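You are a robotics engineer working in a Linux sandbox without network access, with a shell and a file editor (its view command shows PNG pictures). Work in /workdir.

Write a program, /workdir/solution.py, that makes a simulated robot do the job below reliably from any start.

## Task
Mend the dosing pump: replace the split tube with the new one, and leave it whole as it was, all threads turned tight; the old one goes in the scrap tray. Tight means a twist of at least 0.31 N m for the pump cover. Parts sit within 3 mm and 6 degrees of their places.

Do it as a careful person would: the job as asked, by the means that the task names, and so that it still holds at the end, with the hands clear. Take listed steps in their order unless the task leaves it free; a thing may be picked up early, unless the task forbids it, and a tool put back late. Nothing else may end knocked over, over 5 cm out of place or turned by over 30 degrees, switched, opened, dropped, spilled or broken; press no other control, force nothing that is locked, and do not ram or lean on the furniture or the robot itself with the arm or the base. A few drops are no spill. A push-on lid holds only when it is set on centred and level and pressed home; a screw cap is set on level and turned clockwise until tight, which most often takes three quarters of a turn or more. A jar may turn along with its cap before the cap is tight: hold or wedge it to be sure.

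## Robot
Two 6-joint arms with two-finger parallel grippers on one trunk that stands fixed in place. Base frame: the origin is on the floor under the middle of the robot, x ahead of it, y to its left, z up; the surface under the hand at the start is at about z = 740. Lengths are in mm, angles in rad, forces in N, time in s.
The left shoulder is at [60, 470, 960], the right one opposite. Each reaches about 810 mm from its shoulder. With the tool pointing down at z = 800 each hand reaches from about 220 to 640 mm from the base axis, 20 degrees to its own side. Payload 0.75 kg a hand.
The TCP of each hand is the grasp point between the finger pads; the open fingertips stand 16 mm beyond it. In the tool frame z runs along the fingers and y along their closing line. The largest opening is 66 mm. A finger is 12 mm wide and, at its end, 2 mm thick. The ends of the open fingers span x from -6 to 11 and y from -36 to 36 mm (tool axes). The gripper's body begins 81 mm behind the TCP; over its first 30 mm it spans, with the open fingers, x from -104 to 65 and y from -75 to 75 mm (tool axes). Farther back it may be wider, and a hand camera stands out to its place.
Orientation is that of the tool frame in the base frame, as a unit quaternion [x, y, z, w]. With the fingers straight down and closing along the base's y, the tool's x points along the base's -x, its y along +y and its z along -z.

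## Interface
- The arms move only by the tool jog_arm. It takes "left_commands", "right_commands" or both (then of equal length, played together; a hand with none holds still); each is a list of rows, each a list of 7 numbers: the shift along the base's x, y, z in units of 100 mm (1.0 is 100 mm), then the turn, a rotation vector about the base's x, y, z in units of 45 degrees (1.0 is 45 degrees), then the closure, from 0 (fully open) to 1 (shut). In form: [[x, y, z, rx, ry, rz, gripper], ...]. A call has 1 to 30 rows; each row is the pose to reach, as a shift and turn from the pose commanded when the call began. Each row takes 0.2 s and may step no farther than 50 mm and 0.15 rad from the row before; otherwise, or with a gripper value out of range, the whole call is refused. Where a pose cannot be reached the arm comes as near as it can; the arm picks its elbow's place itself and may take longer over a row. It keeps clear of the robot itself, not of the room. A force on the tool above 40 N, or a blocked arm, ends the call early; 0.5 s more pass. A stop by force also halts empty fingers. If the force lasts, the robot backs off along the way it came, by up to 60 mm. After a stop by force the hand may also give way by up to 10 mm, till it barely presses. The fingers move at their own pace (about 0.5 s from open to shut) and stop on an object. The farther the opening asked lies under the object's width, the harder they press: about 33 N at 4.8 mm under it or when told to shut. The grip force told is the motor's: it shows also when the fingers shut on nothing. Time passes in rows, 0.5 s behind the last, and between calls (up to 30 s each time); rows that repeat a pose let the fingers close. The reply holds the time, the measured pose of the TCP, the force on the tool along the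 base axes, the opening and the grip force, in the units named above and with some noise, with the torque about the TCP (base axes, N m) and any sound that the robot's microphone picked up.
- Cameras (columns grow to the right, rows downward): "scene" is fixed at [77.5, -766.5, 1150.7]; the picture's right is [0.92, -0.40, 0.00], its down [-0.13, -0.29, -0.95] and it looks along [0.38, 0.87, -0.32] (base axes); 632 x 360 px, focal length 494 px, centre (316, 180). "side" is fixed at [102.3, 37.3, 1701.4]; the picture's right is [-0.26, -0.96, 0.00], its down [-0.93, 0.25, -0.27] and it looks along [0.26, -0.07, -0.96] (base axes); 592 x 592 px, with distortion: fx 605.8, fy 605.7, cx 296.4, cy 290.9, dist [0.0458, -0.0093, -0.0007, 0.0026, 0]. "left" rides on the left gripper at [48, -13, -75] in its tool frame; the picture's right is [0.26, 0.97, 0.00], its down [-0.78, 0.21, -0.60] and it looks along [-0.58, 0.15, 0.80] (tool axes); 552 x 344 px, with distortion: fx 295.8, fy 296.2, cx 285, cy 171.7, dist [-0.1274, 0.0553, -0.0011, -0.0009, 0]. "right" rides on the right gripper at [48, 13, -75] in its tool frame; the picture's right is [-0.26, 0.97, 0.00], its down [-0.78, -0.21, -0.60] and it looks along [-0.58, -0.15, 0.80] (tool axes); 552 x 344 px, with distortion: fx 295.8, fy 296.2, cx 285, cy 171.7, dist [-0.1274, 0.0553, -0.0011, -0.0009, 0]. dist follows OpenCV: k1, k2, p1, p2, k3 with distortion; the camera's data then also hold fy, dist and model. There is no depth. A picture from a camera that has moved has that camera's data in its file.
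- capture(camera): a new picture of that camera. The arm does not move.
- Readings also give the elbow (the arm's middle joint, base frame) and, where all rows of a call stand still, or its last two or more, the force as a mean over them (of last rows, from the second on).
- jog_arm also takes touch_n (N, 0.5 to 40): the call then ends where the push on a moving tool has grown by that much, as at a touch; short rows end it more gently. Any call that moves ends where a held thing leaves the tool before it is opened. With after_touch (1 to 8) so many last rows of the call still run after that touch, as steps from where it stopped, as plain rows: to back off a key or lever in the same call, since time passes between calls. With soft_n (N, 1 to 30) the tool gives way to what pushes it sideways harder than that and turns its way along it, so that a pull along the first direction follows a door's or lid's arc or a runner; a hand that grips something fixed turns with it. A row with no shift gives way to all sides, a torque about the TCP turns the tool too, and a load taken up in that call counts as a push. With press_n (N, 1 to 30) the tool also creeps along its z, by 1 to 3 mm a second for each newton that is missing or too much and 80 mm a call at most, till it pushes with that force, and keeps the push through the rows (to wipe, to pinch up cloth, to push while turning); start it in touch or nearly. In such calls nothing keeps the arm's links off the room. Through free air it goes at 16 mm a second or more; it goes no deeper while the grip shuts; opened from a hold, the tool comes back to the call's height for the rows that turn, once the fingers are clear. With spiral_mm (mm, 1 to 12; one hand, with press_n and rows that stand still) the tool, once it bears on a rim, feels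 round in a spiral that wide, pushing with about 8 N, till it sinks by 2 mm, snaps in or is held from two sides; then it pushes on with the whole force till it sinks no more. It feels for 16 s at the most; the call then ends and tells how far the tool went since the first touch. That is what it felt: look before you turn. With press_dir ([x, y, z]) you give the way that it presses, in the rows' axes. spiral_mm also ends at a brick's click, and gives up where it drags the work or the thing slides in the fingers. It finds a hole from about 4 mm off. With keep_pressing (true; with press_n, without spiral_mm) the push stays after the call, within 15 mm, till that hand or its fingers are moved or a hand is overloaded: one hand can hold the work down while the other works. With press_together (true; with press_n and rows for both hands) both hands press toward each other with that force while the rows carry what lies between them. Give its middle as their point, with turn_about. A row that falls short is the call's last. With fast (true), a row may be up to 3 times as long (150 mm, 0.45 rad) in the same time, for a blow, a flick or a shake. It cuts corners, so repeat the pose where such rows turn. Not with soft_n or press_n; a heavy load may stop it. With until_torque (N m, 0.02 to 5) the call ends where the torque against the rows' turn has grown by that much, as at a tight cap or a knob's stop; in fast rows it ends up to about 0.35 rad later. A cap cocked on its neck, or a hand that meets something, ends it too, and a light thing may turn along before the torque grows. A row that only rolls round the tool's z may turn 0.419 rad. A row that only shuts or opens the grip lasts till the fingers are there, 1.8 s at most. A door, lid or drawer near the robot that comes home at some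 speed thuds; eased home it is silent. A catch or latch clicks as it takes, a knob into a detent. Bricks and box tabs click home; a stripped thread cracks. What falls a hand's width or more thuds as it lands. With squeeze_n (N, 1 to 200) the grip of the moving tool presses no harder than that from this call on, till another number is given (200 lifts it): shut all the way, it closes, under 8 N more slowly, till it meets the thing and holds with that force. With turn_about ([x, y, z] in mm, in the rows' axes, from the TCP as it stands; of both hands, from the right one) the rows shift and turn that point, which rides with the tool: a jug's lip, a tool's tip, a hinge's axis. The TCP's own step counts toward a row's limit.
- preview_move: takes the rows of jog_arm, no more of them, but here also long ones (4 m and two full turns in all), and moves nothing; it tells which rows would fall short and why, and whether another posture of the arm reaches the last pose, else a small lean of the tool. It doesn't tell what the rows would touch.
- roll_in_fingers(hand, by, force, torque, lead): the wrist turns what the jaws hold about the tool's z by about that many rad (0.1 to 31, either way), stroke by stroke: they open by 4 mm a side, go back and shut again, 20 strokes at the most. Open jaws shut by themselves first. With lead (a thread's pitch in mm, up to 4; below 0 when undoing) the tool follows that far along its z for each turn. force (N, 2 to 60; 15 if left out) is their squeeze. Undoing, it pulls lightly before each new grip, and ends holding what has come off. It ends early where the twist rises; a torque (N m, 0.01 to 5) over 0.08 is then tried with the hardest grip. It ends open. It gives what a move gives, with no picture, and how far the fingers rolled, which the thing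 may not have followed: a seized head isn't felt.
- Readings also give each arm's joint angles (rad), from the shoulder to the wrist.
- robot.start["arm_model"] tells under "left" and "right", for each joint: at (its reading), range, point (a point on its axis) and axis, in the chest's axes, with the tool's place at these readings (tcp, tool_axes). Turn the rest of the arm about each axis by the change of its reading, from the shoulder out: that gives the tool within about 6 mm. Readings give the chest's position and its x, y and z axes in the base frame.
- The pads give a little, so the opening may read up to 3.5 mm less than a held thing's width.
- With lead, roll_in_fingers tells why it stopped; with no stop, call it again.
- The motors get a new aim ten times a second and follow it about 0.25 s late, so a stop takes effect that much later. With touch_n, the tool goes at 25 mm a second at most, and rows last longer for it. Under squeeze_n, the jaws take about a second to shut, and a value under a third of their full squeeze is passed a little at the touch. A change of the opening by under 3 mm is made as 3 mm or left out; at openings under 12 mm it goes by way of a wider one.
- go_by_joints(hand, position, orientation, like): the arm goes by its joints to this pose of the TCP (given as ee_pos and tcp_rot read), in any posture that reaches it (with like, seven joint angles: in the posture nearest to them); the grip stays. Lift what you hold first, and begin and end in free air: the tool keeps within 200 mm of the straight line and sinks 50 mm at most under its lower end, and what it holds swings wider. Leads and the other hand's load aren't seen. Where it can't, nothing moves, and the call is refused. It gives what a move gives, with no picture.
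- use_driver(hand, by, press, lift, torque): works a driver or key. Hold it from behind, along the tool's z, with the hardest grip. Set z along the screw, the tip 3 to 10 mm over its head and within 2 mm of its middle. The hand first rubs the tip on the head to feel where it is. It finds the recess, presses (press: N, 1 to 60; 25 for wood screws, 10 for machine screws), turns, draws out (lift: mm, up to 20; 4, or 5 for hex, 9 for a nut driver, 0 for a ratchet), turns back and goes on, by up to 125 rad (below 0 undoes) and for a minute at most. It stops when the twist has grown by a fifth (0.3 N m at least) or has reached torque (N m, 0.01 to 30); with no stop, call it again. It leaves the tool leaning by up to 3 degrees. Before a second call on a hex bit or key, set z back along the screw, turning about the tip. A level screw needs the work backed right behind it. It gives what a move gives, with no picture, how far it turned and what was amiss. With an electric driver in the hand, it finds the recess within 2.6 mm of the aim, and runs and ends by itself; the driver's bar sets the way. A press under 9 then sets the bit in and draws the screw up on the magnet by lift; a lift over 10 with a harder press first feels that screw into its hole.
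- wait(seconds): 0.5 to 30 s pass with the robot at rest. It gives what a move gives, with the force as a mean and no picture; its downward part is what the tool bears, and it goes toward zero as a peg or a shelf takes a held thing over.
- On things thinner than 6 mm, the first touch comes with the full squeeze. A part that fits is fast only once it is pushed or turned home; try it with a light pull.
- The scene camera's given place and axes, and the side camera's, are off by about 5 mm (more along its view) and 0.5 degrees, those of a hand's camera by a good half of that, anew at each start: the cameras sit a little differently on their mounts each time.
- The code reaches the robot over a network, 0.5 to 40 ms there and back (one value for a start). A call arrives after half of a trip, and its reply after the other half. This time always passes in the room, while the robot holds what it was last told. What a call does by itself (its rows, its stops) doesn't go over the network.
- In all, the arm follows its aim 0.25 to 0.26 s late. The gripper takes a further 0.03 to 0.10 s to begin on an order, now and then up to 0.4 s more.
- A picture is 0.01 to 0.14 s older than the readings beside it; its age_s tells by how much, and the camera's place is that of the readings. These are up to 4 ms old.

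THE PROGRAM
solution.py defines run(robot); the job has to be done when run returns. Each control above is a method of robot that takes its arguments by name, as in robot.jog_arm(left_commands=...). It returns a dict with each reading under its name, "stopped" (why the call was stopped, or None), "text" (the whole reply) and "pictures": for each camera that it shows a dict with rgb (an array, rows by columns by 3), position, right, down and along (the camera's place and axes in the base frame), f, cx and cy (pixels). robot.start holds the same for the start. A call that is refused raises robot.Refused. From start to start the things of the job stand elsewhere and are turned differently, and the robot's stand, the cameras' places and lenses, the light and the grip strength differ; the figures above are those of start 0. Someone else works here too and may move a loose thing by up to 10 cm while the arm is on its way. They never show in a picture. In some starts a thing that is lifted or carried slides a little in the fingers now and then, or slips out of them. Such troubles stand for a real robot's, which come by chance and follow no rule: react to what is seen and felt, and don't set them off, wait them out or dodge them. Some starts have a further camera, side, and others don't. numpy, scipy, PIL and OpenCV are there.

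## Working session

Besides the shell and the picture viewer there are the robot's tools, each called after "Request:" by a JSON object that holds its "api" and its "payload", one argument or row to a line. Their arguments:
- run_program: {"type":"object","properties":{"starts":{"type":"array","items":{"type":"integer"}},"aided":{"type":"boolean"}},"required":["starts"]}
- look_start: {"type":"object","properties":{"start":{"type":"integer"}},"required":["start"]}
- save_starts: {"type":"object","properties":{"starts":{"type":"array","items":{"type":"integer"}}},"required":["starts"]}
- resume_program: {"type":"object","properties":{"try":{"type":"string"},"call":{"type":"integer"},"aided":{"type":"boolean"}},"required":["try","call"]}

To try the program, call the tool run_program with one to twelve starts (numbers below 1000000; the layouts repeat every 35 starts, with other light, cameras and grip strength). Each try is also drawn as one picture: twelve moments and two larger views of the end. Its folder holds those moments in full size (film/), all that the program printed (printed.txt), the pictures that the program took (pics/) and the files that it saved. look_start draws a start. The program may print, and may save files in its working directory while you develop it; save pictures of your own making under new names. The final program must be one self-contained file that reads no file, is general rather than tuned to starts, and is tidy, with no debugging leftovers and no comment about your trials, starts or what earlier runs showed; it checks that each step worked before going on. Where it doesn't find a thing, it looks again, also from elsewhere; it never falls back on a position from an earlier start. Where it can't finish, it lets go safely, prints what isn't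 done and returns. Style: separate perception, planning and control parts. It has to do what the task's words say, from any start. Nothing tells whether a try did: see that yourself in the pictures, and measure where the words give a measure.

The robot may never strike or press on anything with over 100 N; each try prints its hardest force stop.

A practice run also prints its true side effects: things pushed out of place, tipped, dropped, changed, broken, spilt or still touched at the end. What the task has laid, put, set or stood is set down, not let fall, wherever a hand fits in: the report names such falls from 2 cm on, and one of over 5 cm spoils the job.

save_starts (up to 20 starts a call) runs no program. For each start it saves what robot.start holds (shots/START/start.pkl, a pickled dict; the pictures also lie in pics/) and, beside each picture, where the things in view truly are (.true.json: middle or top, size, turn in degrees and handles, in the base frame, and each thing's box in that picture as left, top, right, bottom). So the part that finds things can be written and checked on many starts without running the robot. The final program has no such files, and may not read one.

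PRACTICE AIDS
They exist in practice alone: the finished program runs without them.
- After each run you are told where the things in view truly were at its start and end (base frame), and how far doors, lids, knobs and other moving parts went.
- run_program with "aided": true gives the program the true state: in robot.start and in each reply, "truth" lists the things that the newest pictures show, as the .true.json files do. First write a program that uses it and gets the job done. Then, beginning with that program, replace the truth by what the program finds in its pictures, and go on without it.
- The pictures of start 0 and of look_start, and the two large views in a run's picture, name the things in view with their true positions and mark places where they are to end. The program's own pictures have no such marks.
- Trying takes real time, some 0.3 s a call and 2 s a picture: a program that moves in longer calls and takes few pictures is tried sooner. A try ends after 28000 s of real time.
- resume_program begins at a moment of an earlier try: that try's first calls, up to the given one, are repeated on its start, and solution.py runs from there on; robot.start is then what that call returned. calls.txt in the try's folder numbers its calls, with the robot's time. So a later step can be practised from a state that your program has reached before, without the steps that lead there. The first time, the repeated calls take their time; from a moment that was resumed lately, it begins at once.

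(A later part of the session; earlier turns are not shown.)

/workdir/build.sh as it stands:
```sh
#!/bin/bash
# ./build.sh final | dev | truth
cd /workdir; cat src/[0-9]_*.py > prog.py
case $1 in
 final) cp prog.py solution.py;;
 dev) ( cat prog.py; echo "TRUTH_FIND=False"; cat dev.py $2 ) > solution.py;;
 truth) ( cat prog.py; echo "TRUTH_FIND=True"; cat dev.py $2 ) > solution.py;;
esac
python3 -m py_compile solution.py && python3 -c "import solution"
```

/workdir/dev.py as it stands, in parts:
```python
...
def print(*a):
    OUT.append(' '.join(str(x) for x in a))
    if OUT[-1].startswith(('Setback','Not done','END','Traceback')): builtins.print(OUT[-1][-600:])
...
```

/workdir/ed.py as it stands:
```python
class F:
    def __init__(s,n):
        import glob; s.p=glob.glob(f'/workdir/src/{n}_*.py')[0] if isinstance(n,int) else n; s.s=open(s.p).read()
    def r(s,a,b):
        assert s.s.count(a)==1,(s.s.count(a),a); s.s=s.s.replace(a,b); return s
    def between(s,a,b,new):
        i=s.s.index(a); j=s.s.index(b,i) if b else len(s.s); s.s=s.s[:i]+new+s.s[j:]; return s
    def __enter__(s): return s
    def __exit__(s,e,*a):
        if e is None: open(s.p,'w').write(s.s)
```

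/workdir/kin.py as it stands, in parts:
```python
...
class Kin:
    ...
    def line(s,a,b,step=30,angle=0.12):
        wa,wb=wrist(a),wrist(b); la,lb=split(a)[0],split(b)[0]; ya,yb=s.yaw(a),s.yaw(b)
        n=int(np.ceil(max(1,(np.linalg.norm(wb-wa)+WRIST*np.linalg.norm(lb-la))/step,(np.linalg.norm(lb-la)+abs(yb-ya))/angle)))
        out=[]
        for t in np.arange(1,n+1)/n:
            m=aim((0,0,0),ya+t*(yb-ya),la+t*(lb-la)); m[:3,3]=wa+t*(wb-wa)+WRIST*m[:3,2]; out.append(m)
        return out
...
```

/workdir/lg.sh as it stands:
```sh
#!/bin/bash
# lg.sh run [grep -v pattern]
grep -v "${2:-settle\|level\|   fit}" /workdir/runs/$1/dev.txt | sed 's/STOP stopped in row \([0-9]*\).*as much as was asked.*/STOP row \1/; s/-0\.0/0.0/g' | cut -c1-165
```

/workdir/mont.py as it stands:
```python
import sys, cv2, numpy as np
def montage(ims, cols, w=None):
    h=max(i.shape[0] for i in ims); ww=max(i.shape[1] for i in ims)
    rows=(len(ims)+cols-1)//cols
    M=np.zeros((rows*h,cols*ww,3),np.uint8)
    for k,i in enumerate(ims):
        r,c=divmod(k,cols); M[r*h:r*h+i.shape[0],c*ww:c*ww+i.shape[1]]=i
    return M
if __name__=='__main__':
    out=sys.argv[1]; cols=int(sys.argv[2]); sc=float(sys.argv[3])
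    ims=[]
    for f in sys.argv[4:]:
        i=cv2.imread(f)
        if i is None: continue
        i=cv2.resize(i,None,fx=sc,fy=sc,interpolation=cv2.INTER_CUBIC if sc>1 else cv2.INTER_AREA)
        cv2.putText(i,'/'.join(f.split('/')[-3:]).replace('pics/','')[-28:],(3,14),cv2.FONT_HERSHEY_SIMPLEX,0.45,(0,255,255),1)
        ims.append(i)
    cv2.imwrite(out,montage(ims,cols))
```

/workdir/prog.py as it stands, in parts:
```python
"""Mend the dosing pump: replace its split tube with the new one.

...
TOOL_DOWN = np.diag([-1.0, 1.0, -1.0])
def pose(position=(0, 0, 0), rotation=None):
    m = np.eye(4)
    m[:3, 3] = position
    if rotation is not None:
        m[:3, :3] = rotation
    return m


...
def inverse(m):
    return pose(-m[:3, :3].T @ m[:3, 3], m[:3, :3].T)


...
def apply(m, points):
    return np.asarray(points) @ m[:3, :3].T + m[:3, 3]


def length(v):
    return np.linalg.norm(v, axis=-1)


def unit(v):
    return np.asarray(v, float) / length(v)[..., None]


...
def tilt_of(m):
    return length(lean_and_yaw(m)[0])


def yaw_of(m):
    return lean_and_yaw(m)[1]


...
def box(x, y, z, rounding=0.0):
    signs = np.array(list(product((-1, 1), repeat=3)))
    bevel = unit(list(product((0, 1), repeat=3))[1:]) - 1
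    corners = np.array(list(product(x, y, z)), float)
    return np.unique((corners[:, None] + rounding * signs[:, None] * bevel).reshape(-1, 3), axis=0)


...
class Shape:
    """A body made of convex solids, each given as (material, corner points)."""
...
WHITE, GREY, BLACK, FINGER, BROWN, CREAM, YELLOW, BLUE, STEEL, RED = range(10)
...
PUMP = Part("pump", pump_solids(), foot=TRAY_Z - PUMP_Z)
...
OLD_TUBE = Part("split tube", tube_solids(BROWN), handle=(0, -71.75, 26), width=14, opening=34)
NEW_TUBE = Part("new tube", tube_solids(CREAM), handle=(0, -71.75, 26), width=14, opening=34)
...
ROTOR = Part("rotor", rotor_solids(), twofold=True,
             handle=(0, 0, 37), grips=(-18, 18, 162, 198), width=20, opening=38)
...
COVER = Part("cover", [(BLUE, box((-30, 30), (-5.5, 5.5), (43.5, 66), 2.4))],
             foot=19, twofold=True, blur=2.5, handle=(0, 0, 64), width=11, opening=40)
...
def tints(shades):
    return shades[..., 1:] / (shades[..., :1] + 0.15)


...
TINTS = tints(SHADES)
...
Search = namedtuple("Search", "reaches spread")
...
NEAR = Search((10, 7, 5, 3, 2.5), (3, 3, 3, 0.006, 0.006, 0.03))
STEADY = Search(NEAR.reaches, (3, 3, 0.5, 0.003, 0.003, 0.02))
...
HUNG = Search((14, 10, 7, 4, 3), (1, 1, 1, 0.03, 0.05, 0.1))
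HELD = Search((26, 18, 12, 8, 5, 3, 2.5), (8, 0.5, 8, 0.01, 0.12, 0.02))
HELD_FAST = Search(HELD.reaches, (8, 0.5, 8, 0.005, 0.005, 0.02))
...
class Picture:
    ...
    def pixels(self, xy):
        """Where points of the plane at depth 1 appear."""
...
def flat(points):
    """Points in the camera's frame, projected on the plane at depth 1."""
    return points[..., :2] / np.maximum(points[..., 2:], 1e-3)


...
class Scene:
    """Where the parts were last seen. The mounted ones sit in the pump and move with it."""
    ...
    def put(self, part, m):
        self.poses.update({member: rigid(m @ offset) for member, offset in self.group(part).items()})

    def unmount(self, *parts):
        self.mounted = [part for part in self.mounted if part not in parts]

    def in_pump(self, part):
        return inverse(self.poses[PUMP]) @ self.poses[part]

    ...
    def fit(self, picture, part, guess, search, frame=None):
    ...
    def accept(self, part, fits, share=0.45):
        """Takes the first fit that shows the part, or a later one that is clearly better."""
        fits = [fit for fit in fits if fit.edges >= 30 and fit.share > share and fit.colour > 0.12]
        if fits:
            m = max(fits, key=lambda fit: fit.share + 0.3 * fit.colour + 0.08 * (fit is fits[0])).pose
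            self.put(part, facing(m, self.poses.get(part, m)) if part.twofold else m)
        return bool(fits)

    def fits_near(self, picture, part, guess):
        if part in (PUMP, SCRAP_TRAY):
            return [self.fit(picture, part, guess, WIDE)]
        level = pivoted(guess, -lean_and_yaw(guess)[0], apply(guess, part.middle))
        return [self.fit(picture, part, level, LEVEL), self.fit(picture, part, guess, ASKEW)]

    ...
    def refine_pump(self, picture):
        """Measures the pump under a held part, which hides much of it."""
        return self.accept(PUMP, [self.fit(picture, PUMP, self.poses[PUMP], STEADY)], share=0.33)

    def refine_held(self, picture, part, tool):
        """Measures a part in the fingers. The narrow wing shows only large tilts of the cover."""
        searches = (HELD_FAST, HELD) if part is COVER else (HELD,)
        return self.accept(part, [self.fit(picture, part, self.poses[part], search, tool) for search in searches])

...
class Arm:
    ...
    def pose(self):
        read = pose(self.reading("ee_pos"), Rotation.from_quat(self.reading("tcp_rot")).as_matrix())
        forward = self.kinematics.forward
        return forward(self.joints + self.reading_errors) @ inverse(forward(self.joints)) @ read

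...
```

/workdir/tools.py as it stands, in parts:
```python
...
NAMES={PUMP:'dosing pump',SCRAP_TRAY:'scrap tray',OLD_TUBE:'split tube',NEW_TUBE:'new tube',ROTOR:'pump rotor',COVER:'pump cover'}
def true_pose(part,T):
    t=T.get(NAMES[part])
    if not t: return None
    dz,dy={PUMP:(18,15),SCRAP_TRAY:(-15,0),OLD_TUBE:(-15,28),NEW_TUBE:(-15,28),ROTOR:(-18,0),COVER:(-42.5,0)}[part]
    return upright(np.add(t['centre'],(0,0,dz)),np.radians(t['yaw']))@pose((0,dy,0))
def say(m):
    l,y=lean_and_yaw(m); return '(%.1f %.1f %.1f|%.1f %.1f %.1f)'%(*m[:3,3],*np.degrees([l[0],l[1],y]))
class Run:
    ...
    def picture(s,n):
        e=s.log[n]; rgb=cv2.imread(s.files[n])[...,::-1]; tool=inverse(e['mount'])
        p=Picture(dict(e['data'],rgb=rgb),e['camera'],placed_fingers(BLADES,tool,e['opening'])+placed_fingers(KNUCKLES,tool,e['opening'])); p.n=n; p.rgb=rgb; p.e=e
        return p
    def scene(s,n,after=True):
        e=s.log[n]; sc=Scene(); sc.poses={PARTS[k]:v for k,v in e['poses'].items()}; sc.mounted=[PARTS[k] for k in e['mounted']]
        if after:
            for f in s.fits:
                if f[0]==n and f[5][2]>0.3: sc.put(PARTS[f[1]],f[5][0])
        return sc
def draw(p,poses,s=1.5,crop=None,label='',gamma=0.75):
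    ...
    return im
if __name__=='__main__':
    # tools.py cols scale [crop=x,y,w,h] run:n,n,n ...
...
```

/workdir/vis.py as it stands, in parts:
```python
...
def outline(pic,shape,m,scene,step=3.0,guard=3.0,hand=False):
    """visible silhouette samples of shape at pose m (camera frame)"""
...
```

```bash
cd /workdir && python3 - <<'E'
from tools import *
ims=[]
for name,n in (('020_start1',60),('020_start1',64),('020_start23',64)):
    r=Run(name); p=r.picture(n); f=[f for f in r.fits if f[0]==n and f[1]=='cover'][0]
    print(say(f[2]),say(f[5][0]))
    ims.append(draw(p,{COVER:f[5][0]},2,(170,0,220,260),f'{name}:{n}'))
cv2.imwrite('v/a.png',montage(ims,3))
E
echo == 2; ./lg.sh 020_start2 "settle\|level\|   fit" | sed -n '/Done: fit the new/,/Done: screw/p' | cut -c1-140
```

```text
(434.9 -8.1 818.8|-0.0 -0.0 -59.1) (436.6 -5.8 819.6|0.0 -0.0 -60.5)
(436.6 -5.8 819.6|0.0 -0.0 -60.5) (437.0 -6.8 819.1|0.0 -0.0 -60.2)
(472.1 -17.8 828.4|-0.0 0.0 -51.1) (463.8 -3.1 846.4|-0.0 0.0 -48.7)
== 2
Done: fit the new tube.
   plan rotor left (0.0 0.0 37.0|-4.6 -14.3 162.0) [296, 558]
   plan rotor left (0.0 0.0 37.0|-4.6 -14.3 162.0) [296, 557]
[184] close_on l (343.3 413.3 777.8|14.7 -3.0 -100.4) s293 F 4 -3 0 M 0.06 0.07 0.13 tw0.10 w 20.3
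[189] rel rotor (4.2 -0.2 49.0|-1.9 -5.7 -2.4) T(3 1 48|t5 y-2) 0.93 0.74 F 1 -1 3
[192] rel rotor (1.2 -1.3 33.1|-0.4 -1.3 0.0) T(1 -1 32|t1 y0) 0.97 0.75 F -12 12 0
[197] rel rotor (-0.3 -0.1 23.1|-0.2 -0.5 -0.2) T(-1 -0 22|t3 y0) 0.97 0.76 F 14 -13 -2
[200] rel rotor (0.2 -0.4 3.9|0.7 2.0 -0.1) T(1 1 3|t4 y0) 0.94 0.77 F -2 1 9
[205] rel rotor (1.6 3.0 24.0|0.1 -1.6 0.4) T(1 3 22|t1 y0) 0.95 0.79 F 15 -14 -2
[210] rel rotor (-0.8 -0.4 21.5|-0.3 -0.4 0.2) T(-1 -0 20|t2 y0) 0.96 0.78 F -12 13 -1
[213] rel rotor (0.5 0.2 4.4|0.8 1.1 -0.2) T(1 1 3|t3 y0) 0.96 0.73 F 5 -4 13
[218] rel rotor (0.6 1.0 24.1|0.0 -1.2 0.1) T(-0 2 23|t2 y0) 0.94 0.78 F -10 10 -1
[221] rel rotor (0.4 0.6 23.1|-0.1 -0.1 0.1) T(-0 1 22|t3 y0) 0.95 0.72 F -13 13 -1
[224] rel rotor (0.4 0.3 4.2|0.8 1.4 -3.2) T(0 -0 3|t4 y-1) 0.90 0.74 F 1 -1 15
[229] rel rotor (-0.4 0.5 22.6|-0.3 -0.8 2.9) T(-0 1 21|t1 y2) 0.95 0.75 F -12 11 0
[232] rel rotor (0.4 0.4 4.4|0.5 0.7 -0.3) T(0 -0 3|t3 y-1) 0.96 0.68 F -12 12 8
[237] rel rotor (0.3 0.7 24.7|-0.3 -0.8 -0.2) T(1 1 24|t2 y-1) 0.96 0.77 F 0 1 -6
[240] rel rotor (0.3 0.6 3.8|0.7 1.1 -0.3) T(0 -0 2|t3 y0) 0.96 0.66 F -4 3 11
Setback: the rotor does not go into its place.
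[243] lower l (464.9 40.8 846.6|-9.4 0.0 91.4) s572 F -7 7 6 M 0.0 -0.19 0.09 tw0.06 w 20.3
   plan rotor left (0.0 0.0 37.0|-4.6 -14.3 162.0) [558, 555]
   plan rotor left (0.0 0.0 37.0|-4.6 -14.3 162.0) [558, 558]
[259] close_on l (465.7 41.2 848.0|-15.1 -0.3 89.4) s558 F 9 -8 0 M 0.03 0.11 -0.13 tw-0.10 w 20.3
[263] rel rotor (2.7 0.6 48.3|-0.3 -2.7 -3.5) T(2 0 48|t1 y-3) 0.90 0.73 F 12 -12 0
[265] rel rotor (1.5 -1.0 35.3|0.0 -0.9 -0.1) T(1 -2 34|t1 y0) 0.87 0.72 F -10 10 0
[267] rel rotor (-0.2 0.6 23.1|0.2 0.4 0.2) T(0 -0 22|t2 y1) 0.91 0.74 F -11 11 0
[270] rel rotor (0.4 -0.2 1.3|-0.2 0.0 0.3) T(0 -0 0|t2 y1) 0.92 0.69 F 4 -2 13
[276] rel rotor (0.1 -0.2 0.9|0.0 -0.2 0.8) T(0 -0 0|t0 y0) 0.82 0.94 0.96 F -13 13 -3
Done: fit the rotor.
   plan cover left (0.0 0.0 64.0|0.0 -15.0 180.0) [375, 554]
   plan cover left (0.0 0.0 64.0|0.0 -15.0 180.0) [375, 554]
Setback: the cover is not where it was.
   plan cover left (0.0 0.0 64.0|0.0 -15.0 180.0) [376, 554]
   plan cover left (0.0 0.0 64.0|0.0 -15.0 180.0) [376, 554]
   anywhere294 cover T(516 335 720.5|t0 y-90)
   anywhere297 cover 1.00/41 c0.57 (525.8 344.3 718.7|0.0 0.0 91.0) 1.00/41 c0.56 (528.9 343.4 717.5|-0.8 -2.1 90.3) T(516 335 720.5|t0 y-90
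   plan cover left (0.0 0.0 64.0|0.0 -15.0 180.0) [469, 554]
[312] close_on l (524.9 344.9 781.8|-15.1 -0.5 91.0) s469 F 3 3 18 M 0.01 0.06 -0.17 tw-0.15 w 10.8
[315] rel cover (8.6 -2.6 45.2|0.1 -0.3 -0.5) T(9 0 54|t1 y-1) 0.86 0.86 0.40 F -11 12 -2
[318] rel cover (0.0 0.4 32.8|-0.3 0.1 0.3) T(0 4 42|t0 y0) 0.89 0.88 0.44 F 12 -13 -1
[323] rel cover (1.9 3.1 8.6|0.3 -0.2 -6.5) T(2 5 18|t1 y-7) 0.90 0.89 0.47 F 13 -12 -1
[328] rel cover (0.4 1.0 11.8|0.2 -0.2 -7.0) T(0 4 20|t1 y-7) 0.88 0.88 0.49 F 2 0 2
[333] rel cover (0.3 -1.4 9.4|-0.1 0.1 -7.0) T(1 1 18|t0 y-7) 0.89 0.89 0.51 F 1 -3 -6
[335] rel cover (0.5 -0.8 2.5|0.1 0.0 -6.9) T(1 1 10|t1 y-7) 0.90 0.91 0.52 F 1 -1 3
   anywhere341 pump 0.69/589 c0.43 (466.4 41.4 807.3|0.1 0.0 -72.6) T(452.3 33.4 807|t0 y-73)
[341] rel cover (0.6 2.9 3.2|-0.1 -0.1 -7.1) T(2 3 6|t2 y-7) 0.69 0.69 1.00 1.00 F -12 13 -3
Setback: the cover does not sit in its place.
   anywhere345 pump 0.66/515 c0.36 (465.8 43.0 806.4|-0.6 -0.4 -72.6) T(452.3 33.4 807|t0 y-73)
[354] close_on l (468.1 45.1 877.4|-0.5 -0.1 -80.2) s599 F 15 -16 1 M 0.03 0.1 0.05 tw0.05 w 11.2
[357] rel cover (2.8 4.1 17.5|-0.2 -0.4 -6.8) T(2 3 16|t1 y-7) 0.94 0.96 0.57 F 13 -14 -1
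[360] rel cover (-1.3 2.1 49.7|0.2 -0.5 0.2) T(-2 1 48|t1 y0) 1.00 1.00 0.61 F 6 -5 -4
[363] rel cover (1.7 -0.1 35.7|-0.1 -0.5 0.0) T(1 -1 34|t1 y-1) 1.00 1.00 0.62 F 1 -1 3
[367] rel cover (0.2 -0.2 8.5|-0.2 0.0 -6.9) T(0 -0 8|t0 y-8) 0.93 0.91 0.52 F 0 0 -3
[369] rel cover (0.1 0.2 4.3|0.0 0.0 -6.7) T(0 -0 4|t0 y-8) 0.91 0.91 0.51 F 10 -10 4
   anywhere375 pump 0.63/536 c0.36 (463.3 46.7 806.8|0.2 -0.1 -72.7) T(452.3 33.4 807|t0 y-73)
[375] rel cover (1.0 0.0 4.0|-0.2 -0.2 -7.8) T(0 -0 4|t0 y-8) 0.63 0.63 0.29 0.27 1.00 1.00 F 13 -16 2
[379] roll l (468.8 17.8 944.2|-8.3 -6.8 94.7) s600 F -12 14 -4 M 0.06 0.04 0.09 tw0.09 w 66.1
[387] close_on l (465.4 41.0 872.1|-0.6 0.2 99.7) s599 F -2 1 2 M 0.21 0.03 0.03 tw0.03 w 10.8
[391] roll l (466.3 41.5 868.3|-0.8 -0.3 144.9) s597 F 8 -10 9 M 0.51 0.23 0.18 tw0.18 w 10.8
[400] roll l (444.8 59.4 933.2|-0.1 0.2 -40.3) s588 F 15 -15 2 M 0.01 0.14 0.12 tw0.12 w 66.1
[409] close_on l (464.5 43.4 872.6|0.7 -0.1 -34.7) s600 F -10 12 0 M -0.11 0.28 0.06 tw0.06 w 10.8
[411] STOP stopped in row 9 (left hand): the torque grew by the amount asked; the commanded pose is now the measured one
[411] roll l (465.0 44.0 872.1|0.6 -0.1 -70.1) s599 F -13 14 -1 M -0.19 0.09 -0.17 tw-0.17 w 11.2
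[412] roll l (465.1 44.0 872.1|0.3 -0.3 -70.1) s598 F 12 -12 5 M 0.39 0.17 0.24 tw0.24 w 11.2
[413] roll l (465.2 44.0 872.1|0.5 -0.1 -70.8) s599 F 12 -12 5 M 0.29 0.13 0.55 tw0.55 w 11.2
[414] roll l (465.2 43.9 872.1|0.3 -0.1 -71.8) s599 F 10 -11 5 M 0.27 0.11 0.55 tw0.55 w 11.2
[415] roll l (465.2 43.9 872.1|0.3 -0.2 -72.6) s599 F 11 -13 5 M 0.31 0.1 0.61 tw0.61 w 11.2
Done: screw the cover on tight.
```

View /workdir/v/a.png

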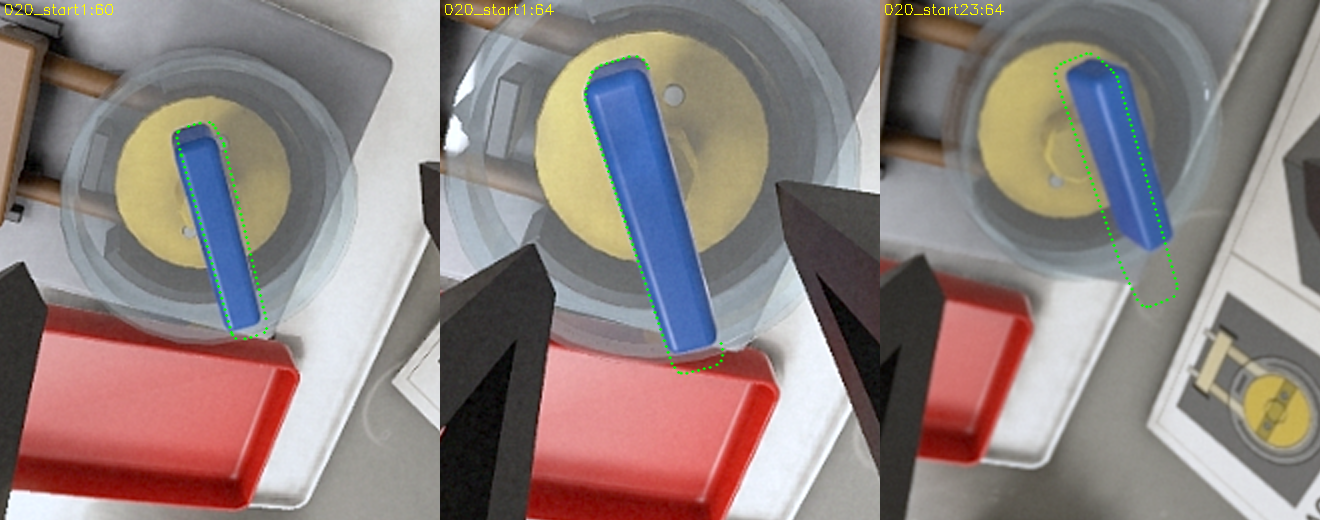

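```bash
cd /workdir && python3 - <<'E'
from tools import *
ims=[]
for name,n in (('020_start2',318),('020_start2',333),('020_start2',197),('020_start2',213)):
    r=Run(name); p=r.picture(n); 
    ims.append(draw(p,r.scene(n).poses,1.25,None,f'{name}:{n}'))
cv2.imwrite('v/a.png',montage(ims,2))
E
./lg.sh 020_start2 "level" | sed -n '/^\[243/,/^\[259/p' | cut -c1-140; echo == 5; ./lg.sh 020_start5 "settle\|level\|   fit" | sed -n '/Done: fit the new/,/Done: fit the rotor/p' | cut -c1-140; echo == 6;  ./lg.sh 020_start6 "level" | grep -B12 -A4 "met something" | cut -c1-140
```

```text
[243] lower l (464.9 40.8 846.6|-9.4 0.0 91.4) s572 F -7 7 6 M 0.0 -0.19 0.09 tw0.06 w 20.3
   plan rotor left (0.0 0.0 37.0|-4.6 -14.3 162.0) [558, 555]
   fit249 pump 0.84/565 c0.52 (464.6 42.8 806.9|0.1 0.2 -72.6) T(452.3 33.4 807|t0 y-73)
   plan rotor left (0.0 0.0 37.0|-4.6 -14.3 162.0) [558, 558]
   fit251 rotor 0.94/108 c0.59 0.91/105 c0.59 (465.7 41.9 811.9|0.0 0.0 -71.8) T(452 32 809|t4 y-73)
   settle 1 tol 2.0 [-0.6 -1.4  2.4] 0.3
   fit254 rotor 0.89/141 c0.53 (465.6 42.5 810.7|0.0 0.0 -72.4) T(452 32 809|t4 y-73)
   settle 4 tol 1.0 [-1.3  1.3 -1.4] 0.5
[259] close_on l (465.7 41.2 848.0|-15.1 -0.3 89.4) s558 F 9 -8 0 M 0.03 0.11 -0.13 tw-0.10 w 20.3
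== 5
Done: fit the new tube.
   plan rotor left (0.0 0.0 37.0|0.0 0.0 -18.0) [280, 492]
   plan rotor left (0.0 0.0 37.0|0.0 0.0 -18.0) [280, 490]
[186] close_on l (340.6 472.6 776.2|0.0 0.2 -95.7) s281 F -1 0 0 M 0.03 0.07 0.04 tw0.04 w 20.4
[190] rel rotor (-0.5 -2.9 48.8|-0.2 0.2 -0.2) T(-0 -3 48|t1 y-0) 0.89 0.72 F 0 -1 3
[192] rel rotor (-0.8 0.2 31.7|-0.3 0.6 0.1) T(0 0 31|t1 y-0) 0.88 0.68 F 0 0 4
[194] rel rotor (-0.1 -0.3 22.3|-0.2 0.0 -0.6) T(1 -0 21|t1 y-0) 0.88 0.67 F 1 -1 2
[197] rel rotor (-0.9 -0.3 4.9|1.9 6.3 -5.8) T(1 -1 4|t5 y1) 0.75 0.67 F -1 0 17
[202] rel rotor (-0.9 2.6 24.2|-0.2 -1.2 3.4) T(-0 3 23|t2 y5) 0.88 0.63 F 4 -4 -3
[205] rel rotor (-0.2 -0.4 22.7|0.0 0.1 0.2) T(0 0 22|t1 y2) 0.85 0.58 F -6 8 0
[208] rel rotor (0.8 0.4 4.3|0.5 1.5 -0.7) T(0 0 3|t0 y1) 0.75 0.58 F -1 3 18
[213] rel rotor (-2.7 -1.2 22.9|-0.7 -0.7 3.3) T(-2 -1 22|t1 y2) 0.90 0.60 F 0 1 -5
[215] rel rotor (0.7 -0.1 22.7|-0.2 0.1 -0.2) T(1 -0 22|t0 y-1) 0.88 0.64 F -7 7 0
[218] rel rotor (0.7 -0.2 4.2|0.4 1.9 -6.0) T(0 0 3|t0 y-1) 0.71 0.58 F 0 2 19
[223] rel rotor (-0.3 -0.3 22.2|-0.6 -1.6 3.1) T(-1 0 21|t2 y5) 0.90 0.59 F -7 7 0
[226] rel rotor (-0.9 0.1 23.0|-0.1 0.2 0.1) T(-1 0 22|t0 y2) 0.91 0.62 F 7 -7 -2
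[229] rel rotor (0.6 -0.1 3.3|0.3 1.8 -0.6) T(0 0 3|t0 y1) 0.69 0.67 F -3 4 16
[233] rel rotor (-0.8 0.4 23.5|-0.3 -1.7 0.3) T(-1 0 23|t2 y2) 0.88 0.60 F 3 -1 -4
[236] rel rotor (-0.1 -0.3 22.7|0.0 0.0 -0.1) T(0 -1 22|t1 y2) 0.91 0.60 F -6 8 2
[239] rel rotor (0.7 0.2 3.7|0.4 1.8 -3.1) T(0 0 3|t1 y2) 0.72 0.61 F 0 2 16
Setback: the rotor does not go into its place.
[242] lower l (377.2 105.9 845.9|-7.8 -1.1 -97.4) s467 F -2 2 10 M 0.34 0.12 0.04 tw0.03 w 20.4
   plan rotor left (0.0 0.0 37.0|0.0 0.0 -18.0) [494, 488]
   plan rotor left (0.0 0.0 37.0|0.0 0.0 -18.0) [494, 487]
[256] close_on l (377.6 105.7 847.6|5.6 -0.8 -99.5) s503 F 1 -2 3 M 0.08 0.03 0.09 tw0.09 w 20.4
[260] rel rotor (0.2 -1.9 47.6|-1.0 -2.3 0.4) T(-1 -1 46|t4 y0) 0.88 0.61 F 8 -10 -1
[263] rel rotor (0.2 -0.8 32.9|-0.2 0.2 -0.2) T(0 0 31|t1 y0) 0.86 0.61 F -7 9 0
[266] rel rotor (-0.6 0.5 22.5|0.1 0.2 0.4) T(-0 1 21|t1 y0) 0.83 0.60 F 4 -6 -3
[269] rel rotor (-0.2 -0.1 1.1|0.8 3.1 -2.7) T(0 0 0|t0 y-1) 0.76 0.63 F 1 0 14
[275] rel rotor (-0.6 0.3 2.9|-0.1 3.4 -0.4) T(0 0 0|t0 y-1) 0.76 0.85 0.96 F 7 -10 -2
Done: fit the rotor.
== 6
[223] rel rotor (0.1 -0.2 22.7|-0.2 0.1 0.0) T(1 -0 22|t0 y-1) 0.92 0.58 F 11 15 -1
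[226] rel rotor (-0.6 -0.1 0.6|-0.3 1.2 -0.2) T(1 -0 0|t0 y-1) 0.94 0.59 F 2 2 8
   anywhere232 pump 0.71/509 c0.47 (424.3 -24.6 807.4|-0.9 0.0 -104.8) T(425.3 -19.4 807|t0 y-107)
[232] rel rotor (-0.6 0.0 1.9|-0.3 0.9 -1.3) T(1 -0 0|t0 y-1) 0.71 0.71 0.19 0.30 0.95 0.98 F -10 -15 -2
Done: fit the rotor.
   plan cover right (0.0 0.0 64.0|0.0 10.0 0.0) [302, 558]
   fit234 pump 0.78/590 c0.55 (424.5 -25.1 807.4|-0.7 0.1 -104.8) T(425.3 -19.4 807|t0 y-107)
   plan cover right (0.0 0.0 64.0|0.0 10.0 0.0) [302, 558]
   fit237 cover 1.00/51 c0.86 1.00/83 c0.90 (355.2 -361.8 712.8|0.0 0.0 -90.2) T(358 -358 720.5|t0 y-93)
   settle 1 tol 2.0 [0.7 1.2 0.4] 0.3
   fit240 cover 0.91/119 c0.71 (353.4 -362.3 712.6|0.0 0.1 -90.5) T(358 -358 720.5|t0 y-93)
[244] STOP stopped in row 3 (right hand): the force on the tool passed its limit at 42 N (the readings are from after the stop); the command
Setback: the right hand met something.
   plan cover right (0.0 0.0 64.0|0.0 10.0 0.0) [302, 558]
   fit249 pump 0.81/578 c0.54 (425.3 -21.1 807.0|-0.1 0.0 -104.8) T(425.3 -19.4 807|t0 y-107)
   plan cover right (0.0 0.0 64.0|0.0 10.0 0.0) [302, 558]
   fit252 cover 1.00/90 c0.90 1.00/90 c0.90 (361.6 -355.5 716.6|0.0 0.0 -91.9) T(364 -354 720.5|t0 y-94)
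```

View /workdir/v/a.png

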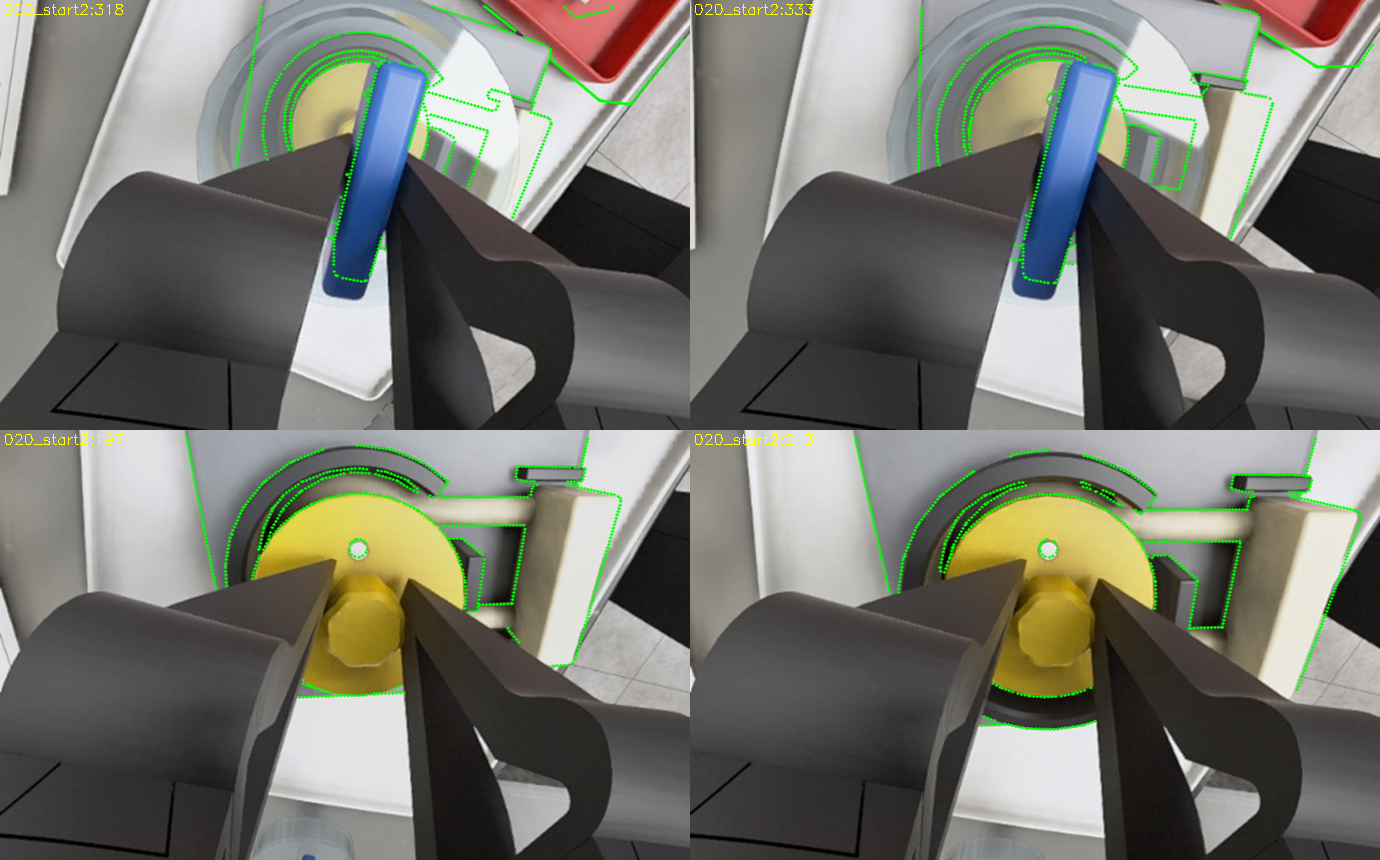

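```bash
cd /workdir && cat > ev.py <<'E'
"""Offline check: relative poses of parts over the pump, replayed from logs."""
from tools import *
import prog
def collect(pat):
    data=[]
    for d in sorted(glob.glob('runs/'+pat)):
        try: r=Run(d[5:])
        except Exception: continue
        for n,e in r.log.items():
            T=e['truth']
            pf=[f for f in r.fits if f[0]==n and f[1]=='pump']
            if 'dosing pump' not in T or not pf or max(f[5][2] for f in pf)<0.35: continue
            for part in (COVER,ROTOR,NEW_TUBE,OLD_TUBE):
                fs=[f for f in r.fits if f[0]==n and f[1]==part.name and f[3]!=tuple(HUNG)]
                if not fs or NAMES[part] not in T or T[NAMES[part]]['tilt']>9: continue
                rel=inverse(true_pose(PUMP,T))@true_pose(part,T)
                if length(rel[:2,3])>15: continue
                data.append((r,n,part,rel,T[NAMES[part]]['tilt'],fs[0],max(pf,key=lambda f:f[5][2])))
    return data
def test(data,verbose=True,only=None):
    E={}
    for r,n,part,rel,tilt,f0,pf in data:
        if only and part not in only: continue
        p=r.picture(n); e=r.log[n]; sc=r.scene(n,False); held=e['load']==part.name
        tool=p.camera@inverse(e['mount'])
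        sc.put(PUMP,pf[5][0]); sc.unmount(part); sc.poses[part]=f0[2]
        if held:
            g=inverse(tool)@f0[2]; g[1,3]-=apply(g,part.handle)[1]; sc.poses[part]=tool@g
            ok=sc.refine_held(p,part,tool); sc.put(PUMP,pf[2]); sc.refine_pump(p); share=sc.fit(p,PUMP,sc.poses[PUMP],STEADY).share
        else:
            f=sc.fit(p,PUMP,pf[5][0],NEAR); sc.put(PUMP,f.pose); share=f.share; ok=sc.accept(part,sc.fits_near(p,part,f0[2]))
        m=sc.in_pump(part); c=part.middle
        d=np.r_[apply(m,c)-apply(rel,c) if part is not COVER else m[:3,3]-rel[:3,3],np.degrees(tilt_of(m))-tilt,(np.degrees(yaw_of(m)-yaw_of(rel))+90)%180-90,share,sc.fit(p,part,sc.poses[part],NEAR).share]
        E.setdefault((part.name,held),[]).append(d)
        if verbose and (not ok or abs(d[2])>4 or length(d[:2])>3.2 or abs(d[3])>4 or abs(d[4])>5): print('   ',r.name,n,part.name,'held' if held else '',ok,d)
    for k,v in sorted(E.items()): v=np.array(v); print(*k,len(v),'mean',v.mean(0).round(2),'sd',v.std(0)[:5].round(1))
if __name__=='__main__': test(collect(sys.argv[1]),len(sys.argv)>2)
E
time python3 ev.py '0[12][8-90]_*' 
python3 - <<'E'
from ed import F
with F(2) as f:
    f.r("HELD = Search((26, 18, 12, 8, 5, 3, 2.5), (8, 0.5, 8, 0.01, 0.12, 0.02))","HELD = Search((26, 18, 12, 8, 5, 3, 2.5), (8, 2, 8, 0.01, 0.12, 0.02))")
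    f.r("HELD_FAST = Search(HELD.reaches, (8, 0.5, 8,","HELD_FAST = Search(HELD.reaches, (8, 2, 8,")
    f.r("""    steps = steps[3:-3]
""","""    own = TINTS[outline.inner][:, None]
    strength *= np.exp(-0.5 * (length(tints(profile[:, :-4]) - own) / (0.15 + 0.4 * length(own))) ** 2)
    steps = steps[3:-3]
""")
E
./build.sh dev; python3 ev.py '0[12][8-90]_*' v
```

```text
cover False 67 mean [-0.28  0.41  0.79  0.45  1.52  0.69  0.93] sd [2.7 1.9 7.3 0.8 6.8]
cover True 56 mean [ 0.15 -0.13 -0.36  0.01  0.52  0.49  0.94] sd [1.7 1.3 4.3 1.3 2.6]
new tube False 6 mean [-0.24 -0.89  1.9   0.35 -0.48  0.85  0.9 ] sd [0.5 0.5 0.4 0.2 0.8]
new tube True 34 mean [-0.43 -0.97  1.18  0.34 -0.56  0.75  0.74] sd [0.6 0.3 0.6 0.8 0.6]
rotor False 13 mean [ 0.03 -0.06  1.88  0.95 -0.01  0.82  0.94] sd [0.6 0.4 0.6 0.9 0.7]
rotor True 63 mean [-0.03  0.01  1.   -0.23 -0.28  0.67  0.89] sd [0.6 0.5 0.5 1.2 1.7]
    018_start3 342 cover  False [-1.25  5.86 -0.37  0.54 27.78  0.73  0.14]
    018_start3 362 cover  False [-3.99 -3.93 -1.7   0.55 27.3   0.61  0.12]
    018_start3 390 cover held True [-4.85 -2.38 -1.48  3.45 -1.18  0.65  0.92]
    018_start3 393 cover held True [-5.9  -3.22 -0.97  3.91 -0.52  0.54  0.92]
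    018_start3 398 cover held True [-4.42 -2.79 -0.84  2.26 -0.3   0.51  0.95]
    018_start3 400 cover held True [-5.57 -3.04 -0.97  4.33 -0.48  0.42  0.95]
    018_start4 156 new tube held True [-1.31 -2.61  4.7  -1.6  -1.53  0.76  0.69]
    018_start6 101 cover  False [  2.7    4.76 -12.4    1.59  34.14   0.59   0.12]
    018_start6 118 cover  True [ 5.3  -0.93 -8.79  1.12  1.49  0.6   1.  ]
    019_start3 318 cover  True [7.95 1.05 7.07 0.6  1.64 0.16 1.  ]
    019_start3 330 cover held True [ 0.06 -1.91 -9.98  0.28 -0.28  0.18  0.54]
    019_start3 338 cover held True [-2.66 -3.5  -1.18  1.94 -0.35  0.16  0.96]
    019_start3 347 cover  True [ 7.8  12.61 30.16  7.51 -0.23  0.05  0.49]
    019_start3 360 cover held True [  7.33   1.11 -26.8    0.97  19.02   0.11   0.96]
    019_start3 362 cover held False [ 0.88  0.84 -0.46  0.63 -1.96  0.35  0.06]
    019_start3 376 cover  True [-16.72   7.46  54.14   2.54   0.98   0.04   0.81]
    019_start3 388 cover held True [  0.04   2.9  -21.69   0.6   -0.19   0.18   0.99]
    019_start3 392 cover held True [ 4.43  1.48 -2.02 -0.76  0.04  0.38  0.89]
    020_start1 113 cover held True [ 2.13  3.98 -0.93  1.7   0.09  0.68  0.92]
    020_start2 315 cover held True [-8.75 -2.28 -2.05  6.59  0.34  0.37  0.86]
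    020_start2 318 cover held True [-0.54 -3.14 -8.24  0.38  0.27  0.44  0.87]
    020_start2 323 cover held True [-6.29 -1.53 -9.16 -0.67  0.26  0.44  0.89]
    020_start2 328 cover held True [-5.84 -2.   -8.77 -0.77 -0.24  0.45  0.87]
    020_start2 333 cover held True [-6.53 -2.26 -8.56  0.16 -0.29  0.46  0.88]
    020_start2 335 cover held True [-0.38 -2.53 -8.5  -0.99  0.21  0.47  0.9 ]
    020_start5 197 rotor held True [ 0.96 -0.14  0.9   1.61 -7.02  0.6   0.77]
    020_start5 218 rotor held True [ 1.3  -0.44  1.11  1.79 -5.24  0.62  0.7 ]
    020_start5 239 rotor held True [ 1.16 -0.11  0.77  0.97 -5.24  0.62  0.74]
    020_start5 289 cover held True [ 4.49  2.03 -5.52 -1.78  0.83  0.57  0.85]
    020_start5 292 cover held True [ 4.42  0.92 -1.27 -0.74  0.83  0.52  0.85]
    020_start5 297 cover held True [ 3.1   1.16 -4.4  -0.93  1.17  0.46  0.91]
    020_start5 302 cover held True [ 3.18  1.81 -4.68 -0.91  1.24  0.48  0.86]
    020_start5 307 cover held True [ 2.97  1.55 -4.58 -0.7   0.88  0.45  0.92]
    020_start5 309 cover held True [ 8.58  0.97 -2.25  3.46 -0.49  0.46  0.91]
    020_start6 264 cover held True [ 5.47 -3.1  -3.98  3.64  1.48  0.53  1.  ]
    020_start6 266 cover held True [ 2.75 -1.89 -4.35 -0.57  0.14  0.54  0.95]
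    020_start6 270 cover held True [ 2.77 -3.17 -4.62 -0.68  0.11  0.43  0.95]
    020_start6 301 cover  True [-2.29  2.96 -4.12  0.4  -0.54  0.66  1.  ]
cover False 67 mean [ 0.25  0.63 -0.23  0.54  1.2   0.66  0.95] sd [2.8 2.3 8.  1.2 6.2]
cover True 56 mean [ 0.08 -0.39 -2.81  0.36  0.42  0.46  0.88] sd [3.3 1.9 5.  1.8 2.6]
new tube False 6 mean [-0.27 -0.83  1.71  0.28 -0.48  0.82  0.9 ] sd [0.4 0.4 0.5 0.1 0.8]
new tube True 34 mean [-0.4  -1.03  1.19  0.32 -0.57  0.73  0.74] sd [0.6 0.4 0.9 0.7 0.6]
rotor False 13 mean [ 0.05 -0.06  1.77  0.74 -0.05  0.8   0.91] sd [0.6 0.4 0.7 0.8 1. ]
rotor True 63 mean [ 0.01  0.01  0.91 -0.28 -0.28  0.66  0.86] sd [0.6 0.5 0.5 1.2 1.7]
real	1m9.087s
user	2m6.907s
sys	0m3.236s
```

```bash
cd /workdir && cat > dbg.py <<'E'
from ev import *
name,n=sys.argv[1],int(sys.argv[2]); r=Run(name); p=r.picture(n); e=r.log[n]
f0=[f for f in r.fits if f[0]==n and f[1]=='cover'][0]; tool=p.camera@inverse(e['mount'])
g=inverse(tool)@f0[2]; print(say(pose(rotation=TOOL_DOWN)@g),apply(g,COVER.handle)); g[1,3]-=apply(g,COVER.handle)[1]
old=prog.find_edges; ims=[]
def fe(pic,o,reach):
    off,cl=old(pic,o,reach); im=draw(p,{},2,None)
    a=p.pixels(flat(o.points)); b=p.pixels(flat(o.points)+off[:,None]*o.normals/p.focal[0])
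    for u,v,c in zip(a,b,cl):
        cv2.line(im,tuple(np.int32(u*2)),tuple(np.int32(v*2)),(0,255,0) if c>0.2 else (0,0,255),1); cv2.circle(im,tuple(np.int32(u*2)),1,(0,255,255),-1)
    ims.append(im[60:560,440:760]); return off,cl
prog.find_edges=fe
sc=r.scene(n,False); sc.unmount(COVER); f=sc.fit(p,COVER,tool@g,HELD_FAST,tool); print(apply(inverse(tool)@f.pose,COVER.handle),f[1:])
cv2.imwrite('v/a.png',montage(ims[:3]+ims[-1:],4))
E
python3 dbg.py 020_start2 318
```

```text
(15.1 3.6 -68.6|0.7 -15.2 -179.8) [1.65 2.87 6.8 ]
[1.79 2.7  6.2 ] (109, np.float64(0.8348623853211009), np.float64(0.5815499398311446))
```

View /workdir/v/a.png

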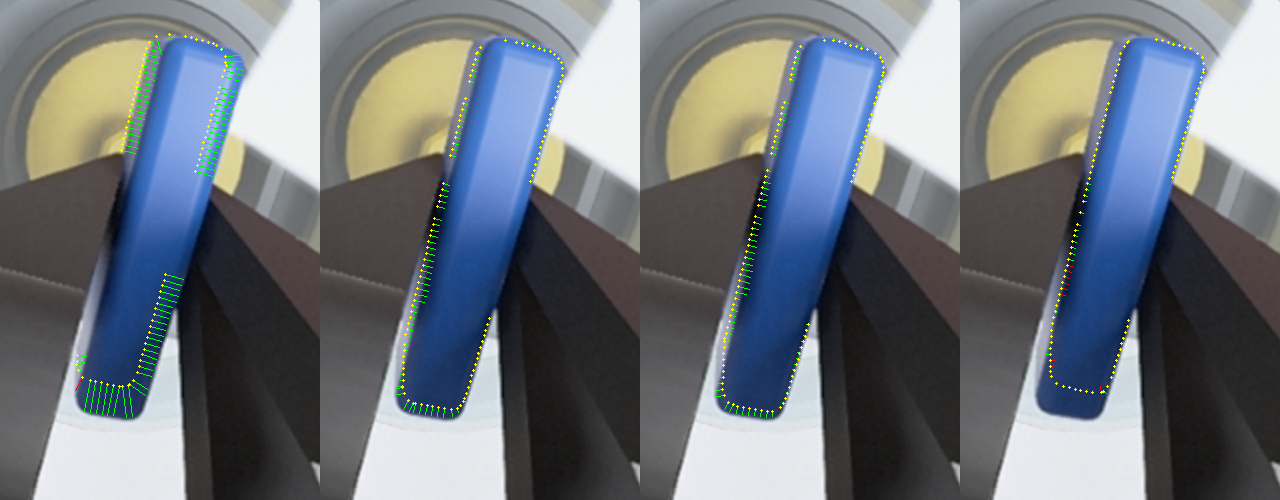

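```bash
cd /workdir && python3 - <<'E'
from ed import F
with F(0) as f:
    f.r('''    """A body made of convex solids, each given as (material, corner points)."""

    def __init__(self, solids):
''','''    """A body made of convex solids, each given as (material, corner points).

    A glossy face mirrors its surroundings when the cosine of the view on it is below gloss; it then counts as unseen.
    """

    def __init__(self, solids, gloss=0.0):
        self.gloss = gloss
''')
    f.r('''                enter = np.where(slope < 0, reach, 0).max(1)
                hit = (enter < np.where(slope >= 0, reach, np.inf).min(1)) & (enter < depth[near])
''','''                entry = np.arange(len(near)), np.where(slope < 0, reach, -np.inf).argmax(1)
                enter = reach[entry].clip(0)
                hit = (enter < np.where(slope >= 0, reach, np.inf).min(1)) & (enter < depth[near])
                hit &= slope[entry] ** 2 >= self.gloss ** 2 * squares[near]
''')
with F(1) as f:
    f.r("twofold=False, blur=0.6,","twofold=False, gloss=0.0, blur=0.6,")
    f.r("name, Shape(solids), foot","name, Shape(solids, gloss), foot")
    f.r("twofold=True, blur=2.5, handle","twofold=True, gloss=0.28, blur=2.5, handle")
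with F(2) as f:
    f.r('''    front = np.einsum("efk,ek->ef", shape.edge_normals, inverse(m)[:3, 3] - shape.edge_ends[:, 0]) > 0
''','''    sight = unit(inverse(m)[:3, 3] - shape.face_middles)
    front = (shape.edge_normals * sight).sum(-1) > shape.gloss
''' if 0 else '''    sight = unit(inverse(m)[:3, 3] - shape.edge_ends.mean(1))
    front = np.einsum("efk,ek->ef", shape.edge_normals, sight) > shape.gloss
''')
    f.r("(8, 2, 8, 0.01","(8, 0.7, 8, 0.01"); f.r("(8, 2, 8, 0.005","(8, 0.7, 8, 0.005")
    f.r("(0.15 + 0.4 * length(own))","(TW[0] + 0.4 * length(own))"); f.r("CELL = 3.0\n","CELL = 3.0\nTW=[0.15]\n")
E
./build.sh dev; cat > cov3.py <<'E'
from ev import *
D=[]
for r,n,part,rel,tilt,f0,pf in collect('0[12][7-90]_*'):
    if part is not COVER or r.name.startswith('019') or tilt>4: continue
    p=r.picture(n); e=r.log[n]; held=e['load']=='cover'; tool=p.camera@inverse(e['mount'])
    if abs((np.degrees(yaw_of(inverse(pf[5][0]@rel)@f0[2]))+90)%180-90)>12: continue
    if not held and length(rel[:2,3])<1.5: rel[:2,3]=0
    D.append((r.name,n,p,held,tool,pf[5][0]@rel,f0[2],pf[5][2]))
def test(tag,verbose=False):
    E={0:[],1:[]}; rng=np.random.default_rng(1)
    for name,n,p,held,tool,true,g,sh in D:
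        sc=Scene(); sc.mounted=[]
        g=pose(true[:3,3]+rng.normal(0,(3,3,5)),g[:3,:3])
        if held:
            g=inverse(tool)@g; g[1,3]-=apply(g,COVER.handle)[1]; sc.poses={COVER:tool@g}; sc.refine_held(p,COVER,tool)
        else: sc.poses={COVER:g}; sc.accept(COVER,sc.fits_near(p,COVER,g))
        d=inverse(true)@sc.poses[COVER]; cam=(inverse(true)@p.camera)[:3,3]; d=np.r_[d[:3,3]*(np.sign(cam[0]),np.sign(cam[1]),1),np.degrees(tilt_of(d))]
        E[held].append(d)
        if verbose and (abs(d[2])>4 or length(d[:2])>2.8): print('   ',name,n,held,d,'cam',cam.round(),'pump %.2f'%sh)
    print(tag,*['%s med %s mad %s bad %d/%d'%('held' if k else 'free',np.median(v,0)[:3].round(1),(1.5*np.median(abs(v-np.median(v,0)),0))[:3].round(1),((abs(v[:,2])>4)|(length(v[:,:2])>2.8)).sum(),len(v)) for k,v in ((k,np.array(v)) for k,v in E.items())])
if __name__=='__main__':
  for tw in (9,0.15):
    for gloss in (0,0.15,0.22,0.3):
        prog.TW[0]=tw; COVER.shape=Shape([(BLUE, box((-30, 30), (-5.6, 5.6), (41, 66), 2.4))],gloss); test((tw,gloss))
E
python3 cov3.py
```

```text
(9, 0) free med [-1.6 -0.6 -2.1] mad [0.7 0.5 1.2] bad 13/97 held med [-0.6 -0.3  0.4] mad [0.8 0.6 0.7] bad 3/54
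(9, 0.15) free med [-0.7 -0.  -0. ] mad [0.6 0.5 1. ] bad 5/97 held med [-0.2 -0.1  1.4] mad [1.1 0.6 1.8] bad 8/54
(9, 0.22) free med [-0.3  0.   0.6] mad [1.4 0.7 2. ] bad 25/97 held med [ 0.1 -0.1  2.1] mad [1.6 0.6 1.7] bad 10/54
(9, 0.3) free med [6.2 0.4 9.1] mad [2.4 0.7 2.4] bad 83/97 held med [1.3 0.1 2.3] mad [2.3 0.6 2.7] bad 22/54
(0.15, 0) free med [-2.4 -0.8 -3.4] mad [0.8 0.5 1. ] bad 49/97 held med [-1.3 -0.7 -0.4] mad [1.1 0.8 0.9] bad 12/54
(0.15, 0.15) free med [-1.4 -0.1 -1.4] mad [0.7 0.6 1.1] bad 7/97 held med [-0.6 -0.3  0.6] mad [0.8 0.5 1.1] bad 3/54
(0.15, 0.22) free med [-0.9 -0.2 -0.9] mad [1.2 0.6 1.4] bad 17/97 held med [ 0.  -0.2  1.5] mad [1.4 0.7 1.7] bad 5/54
(0.15, 0.3) free med [5.  0.3 7.3] mad [2.8 0.7 2.8] bad 71/97 held med [ 0.6 -0.   1.8] mad [1.4 0.7 2.1] bad 11/54
```

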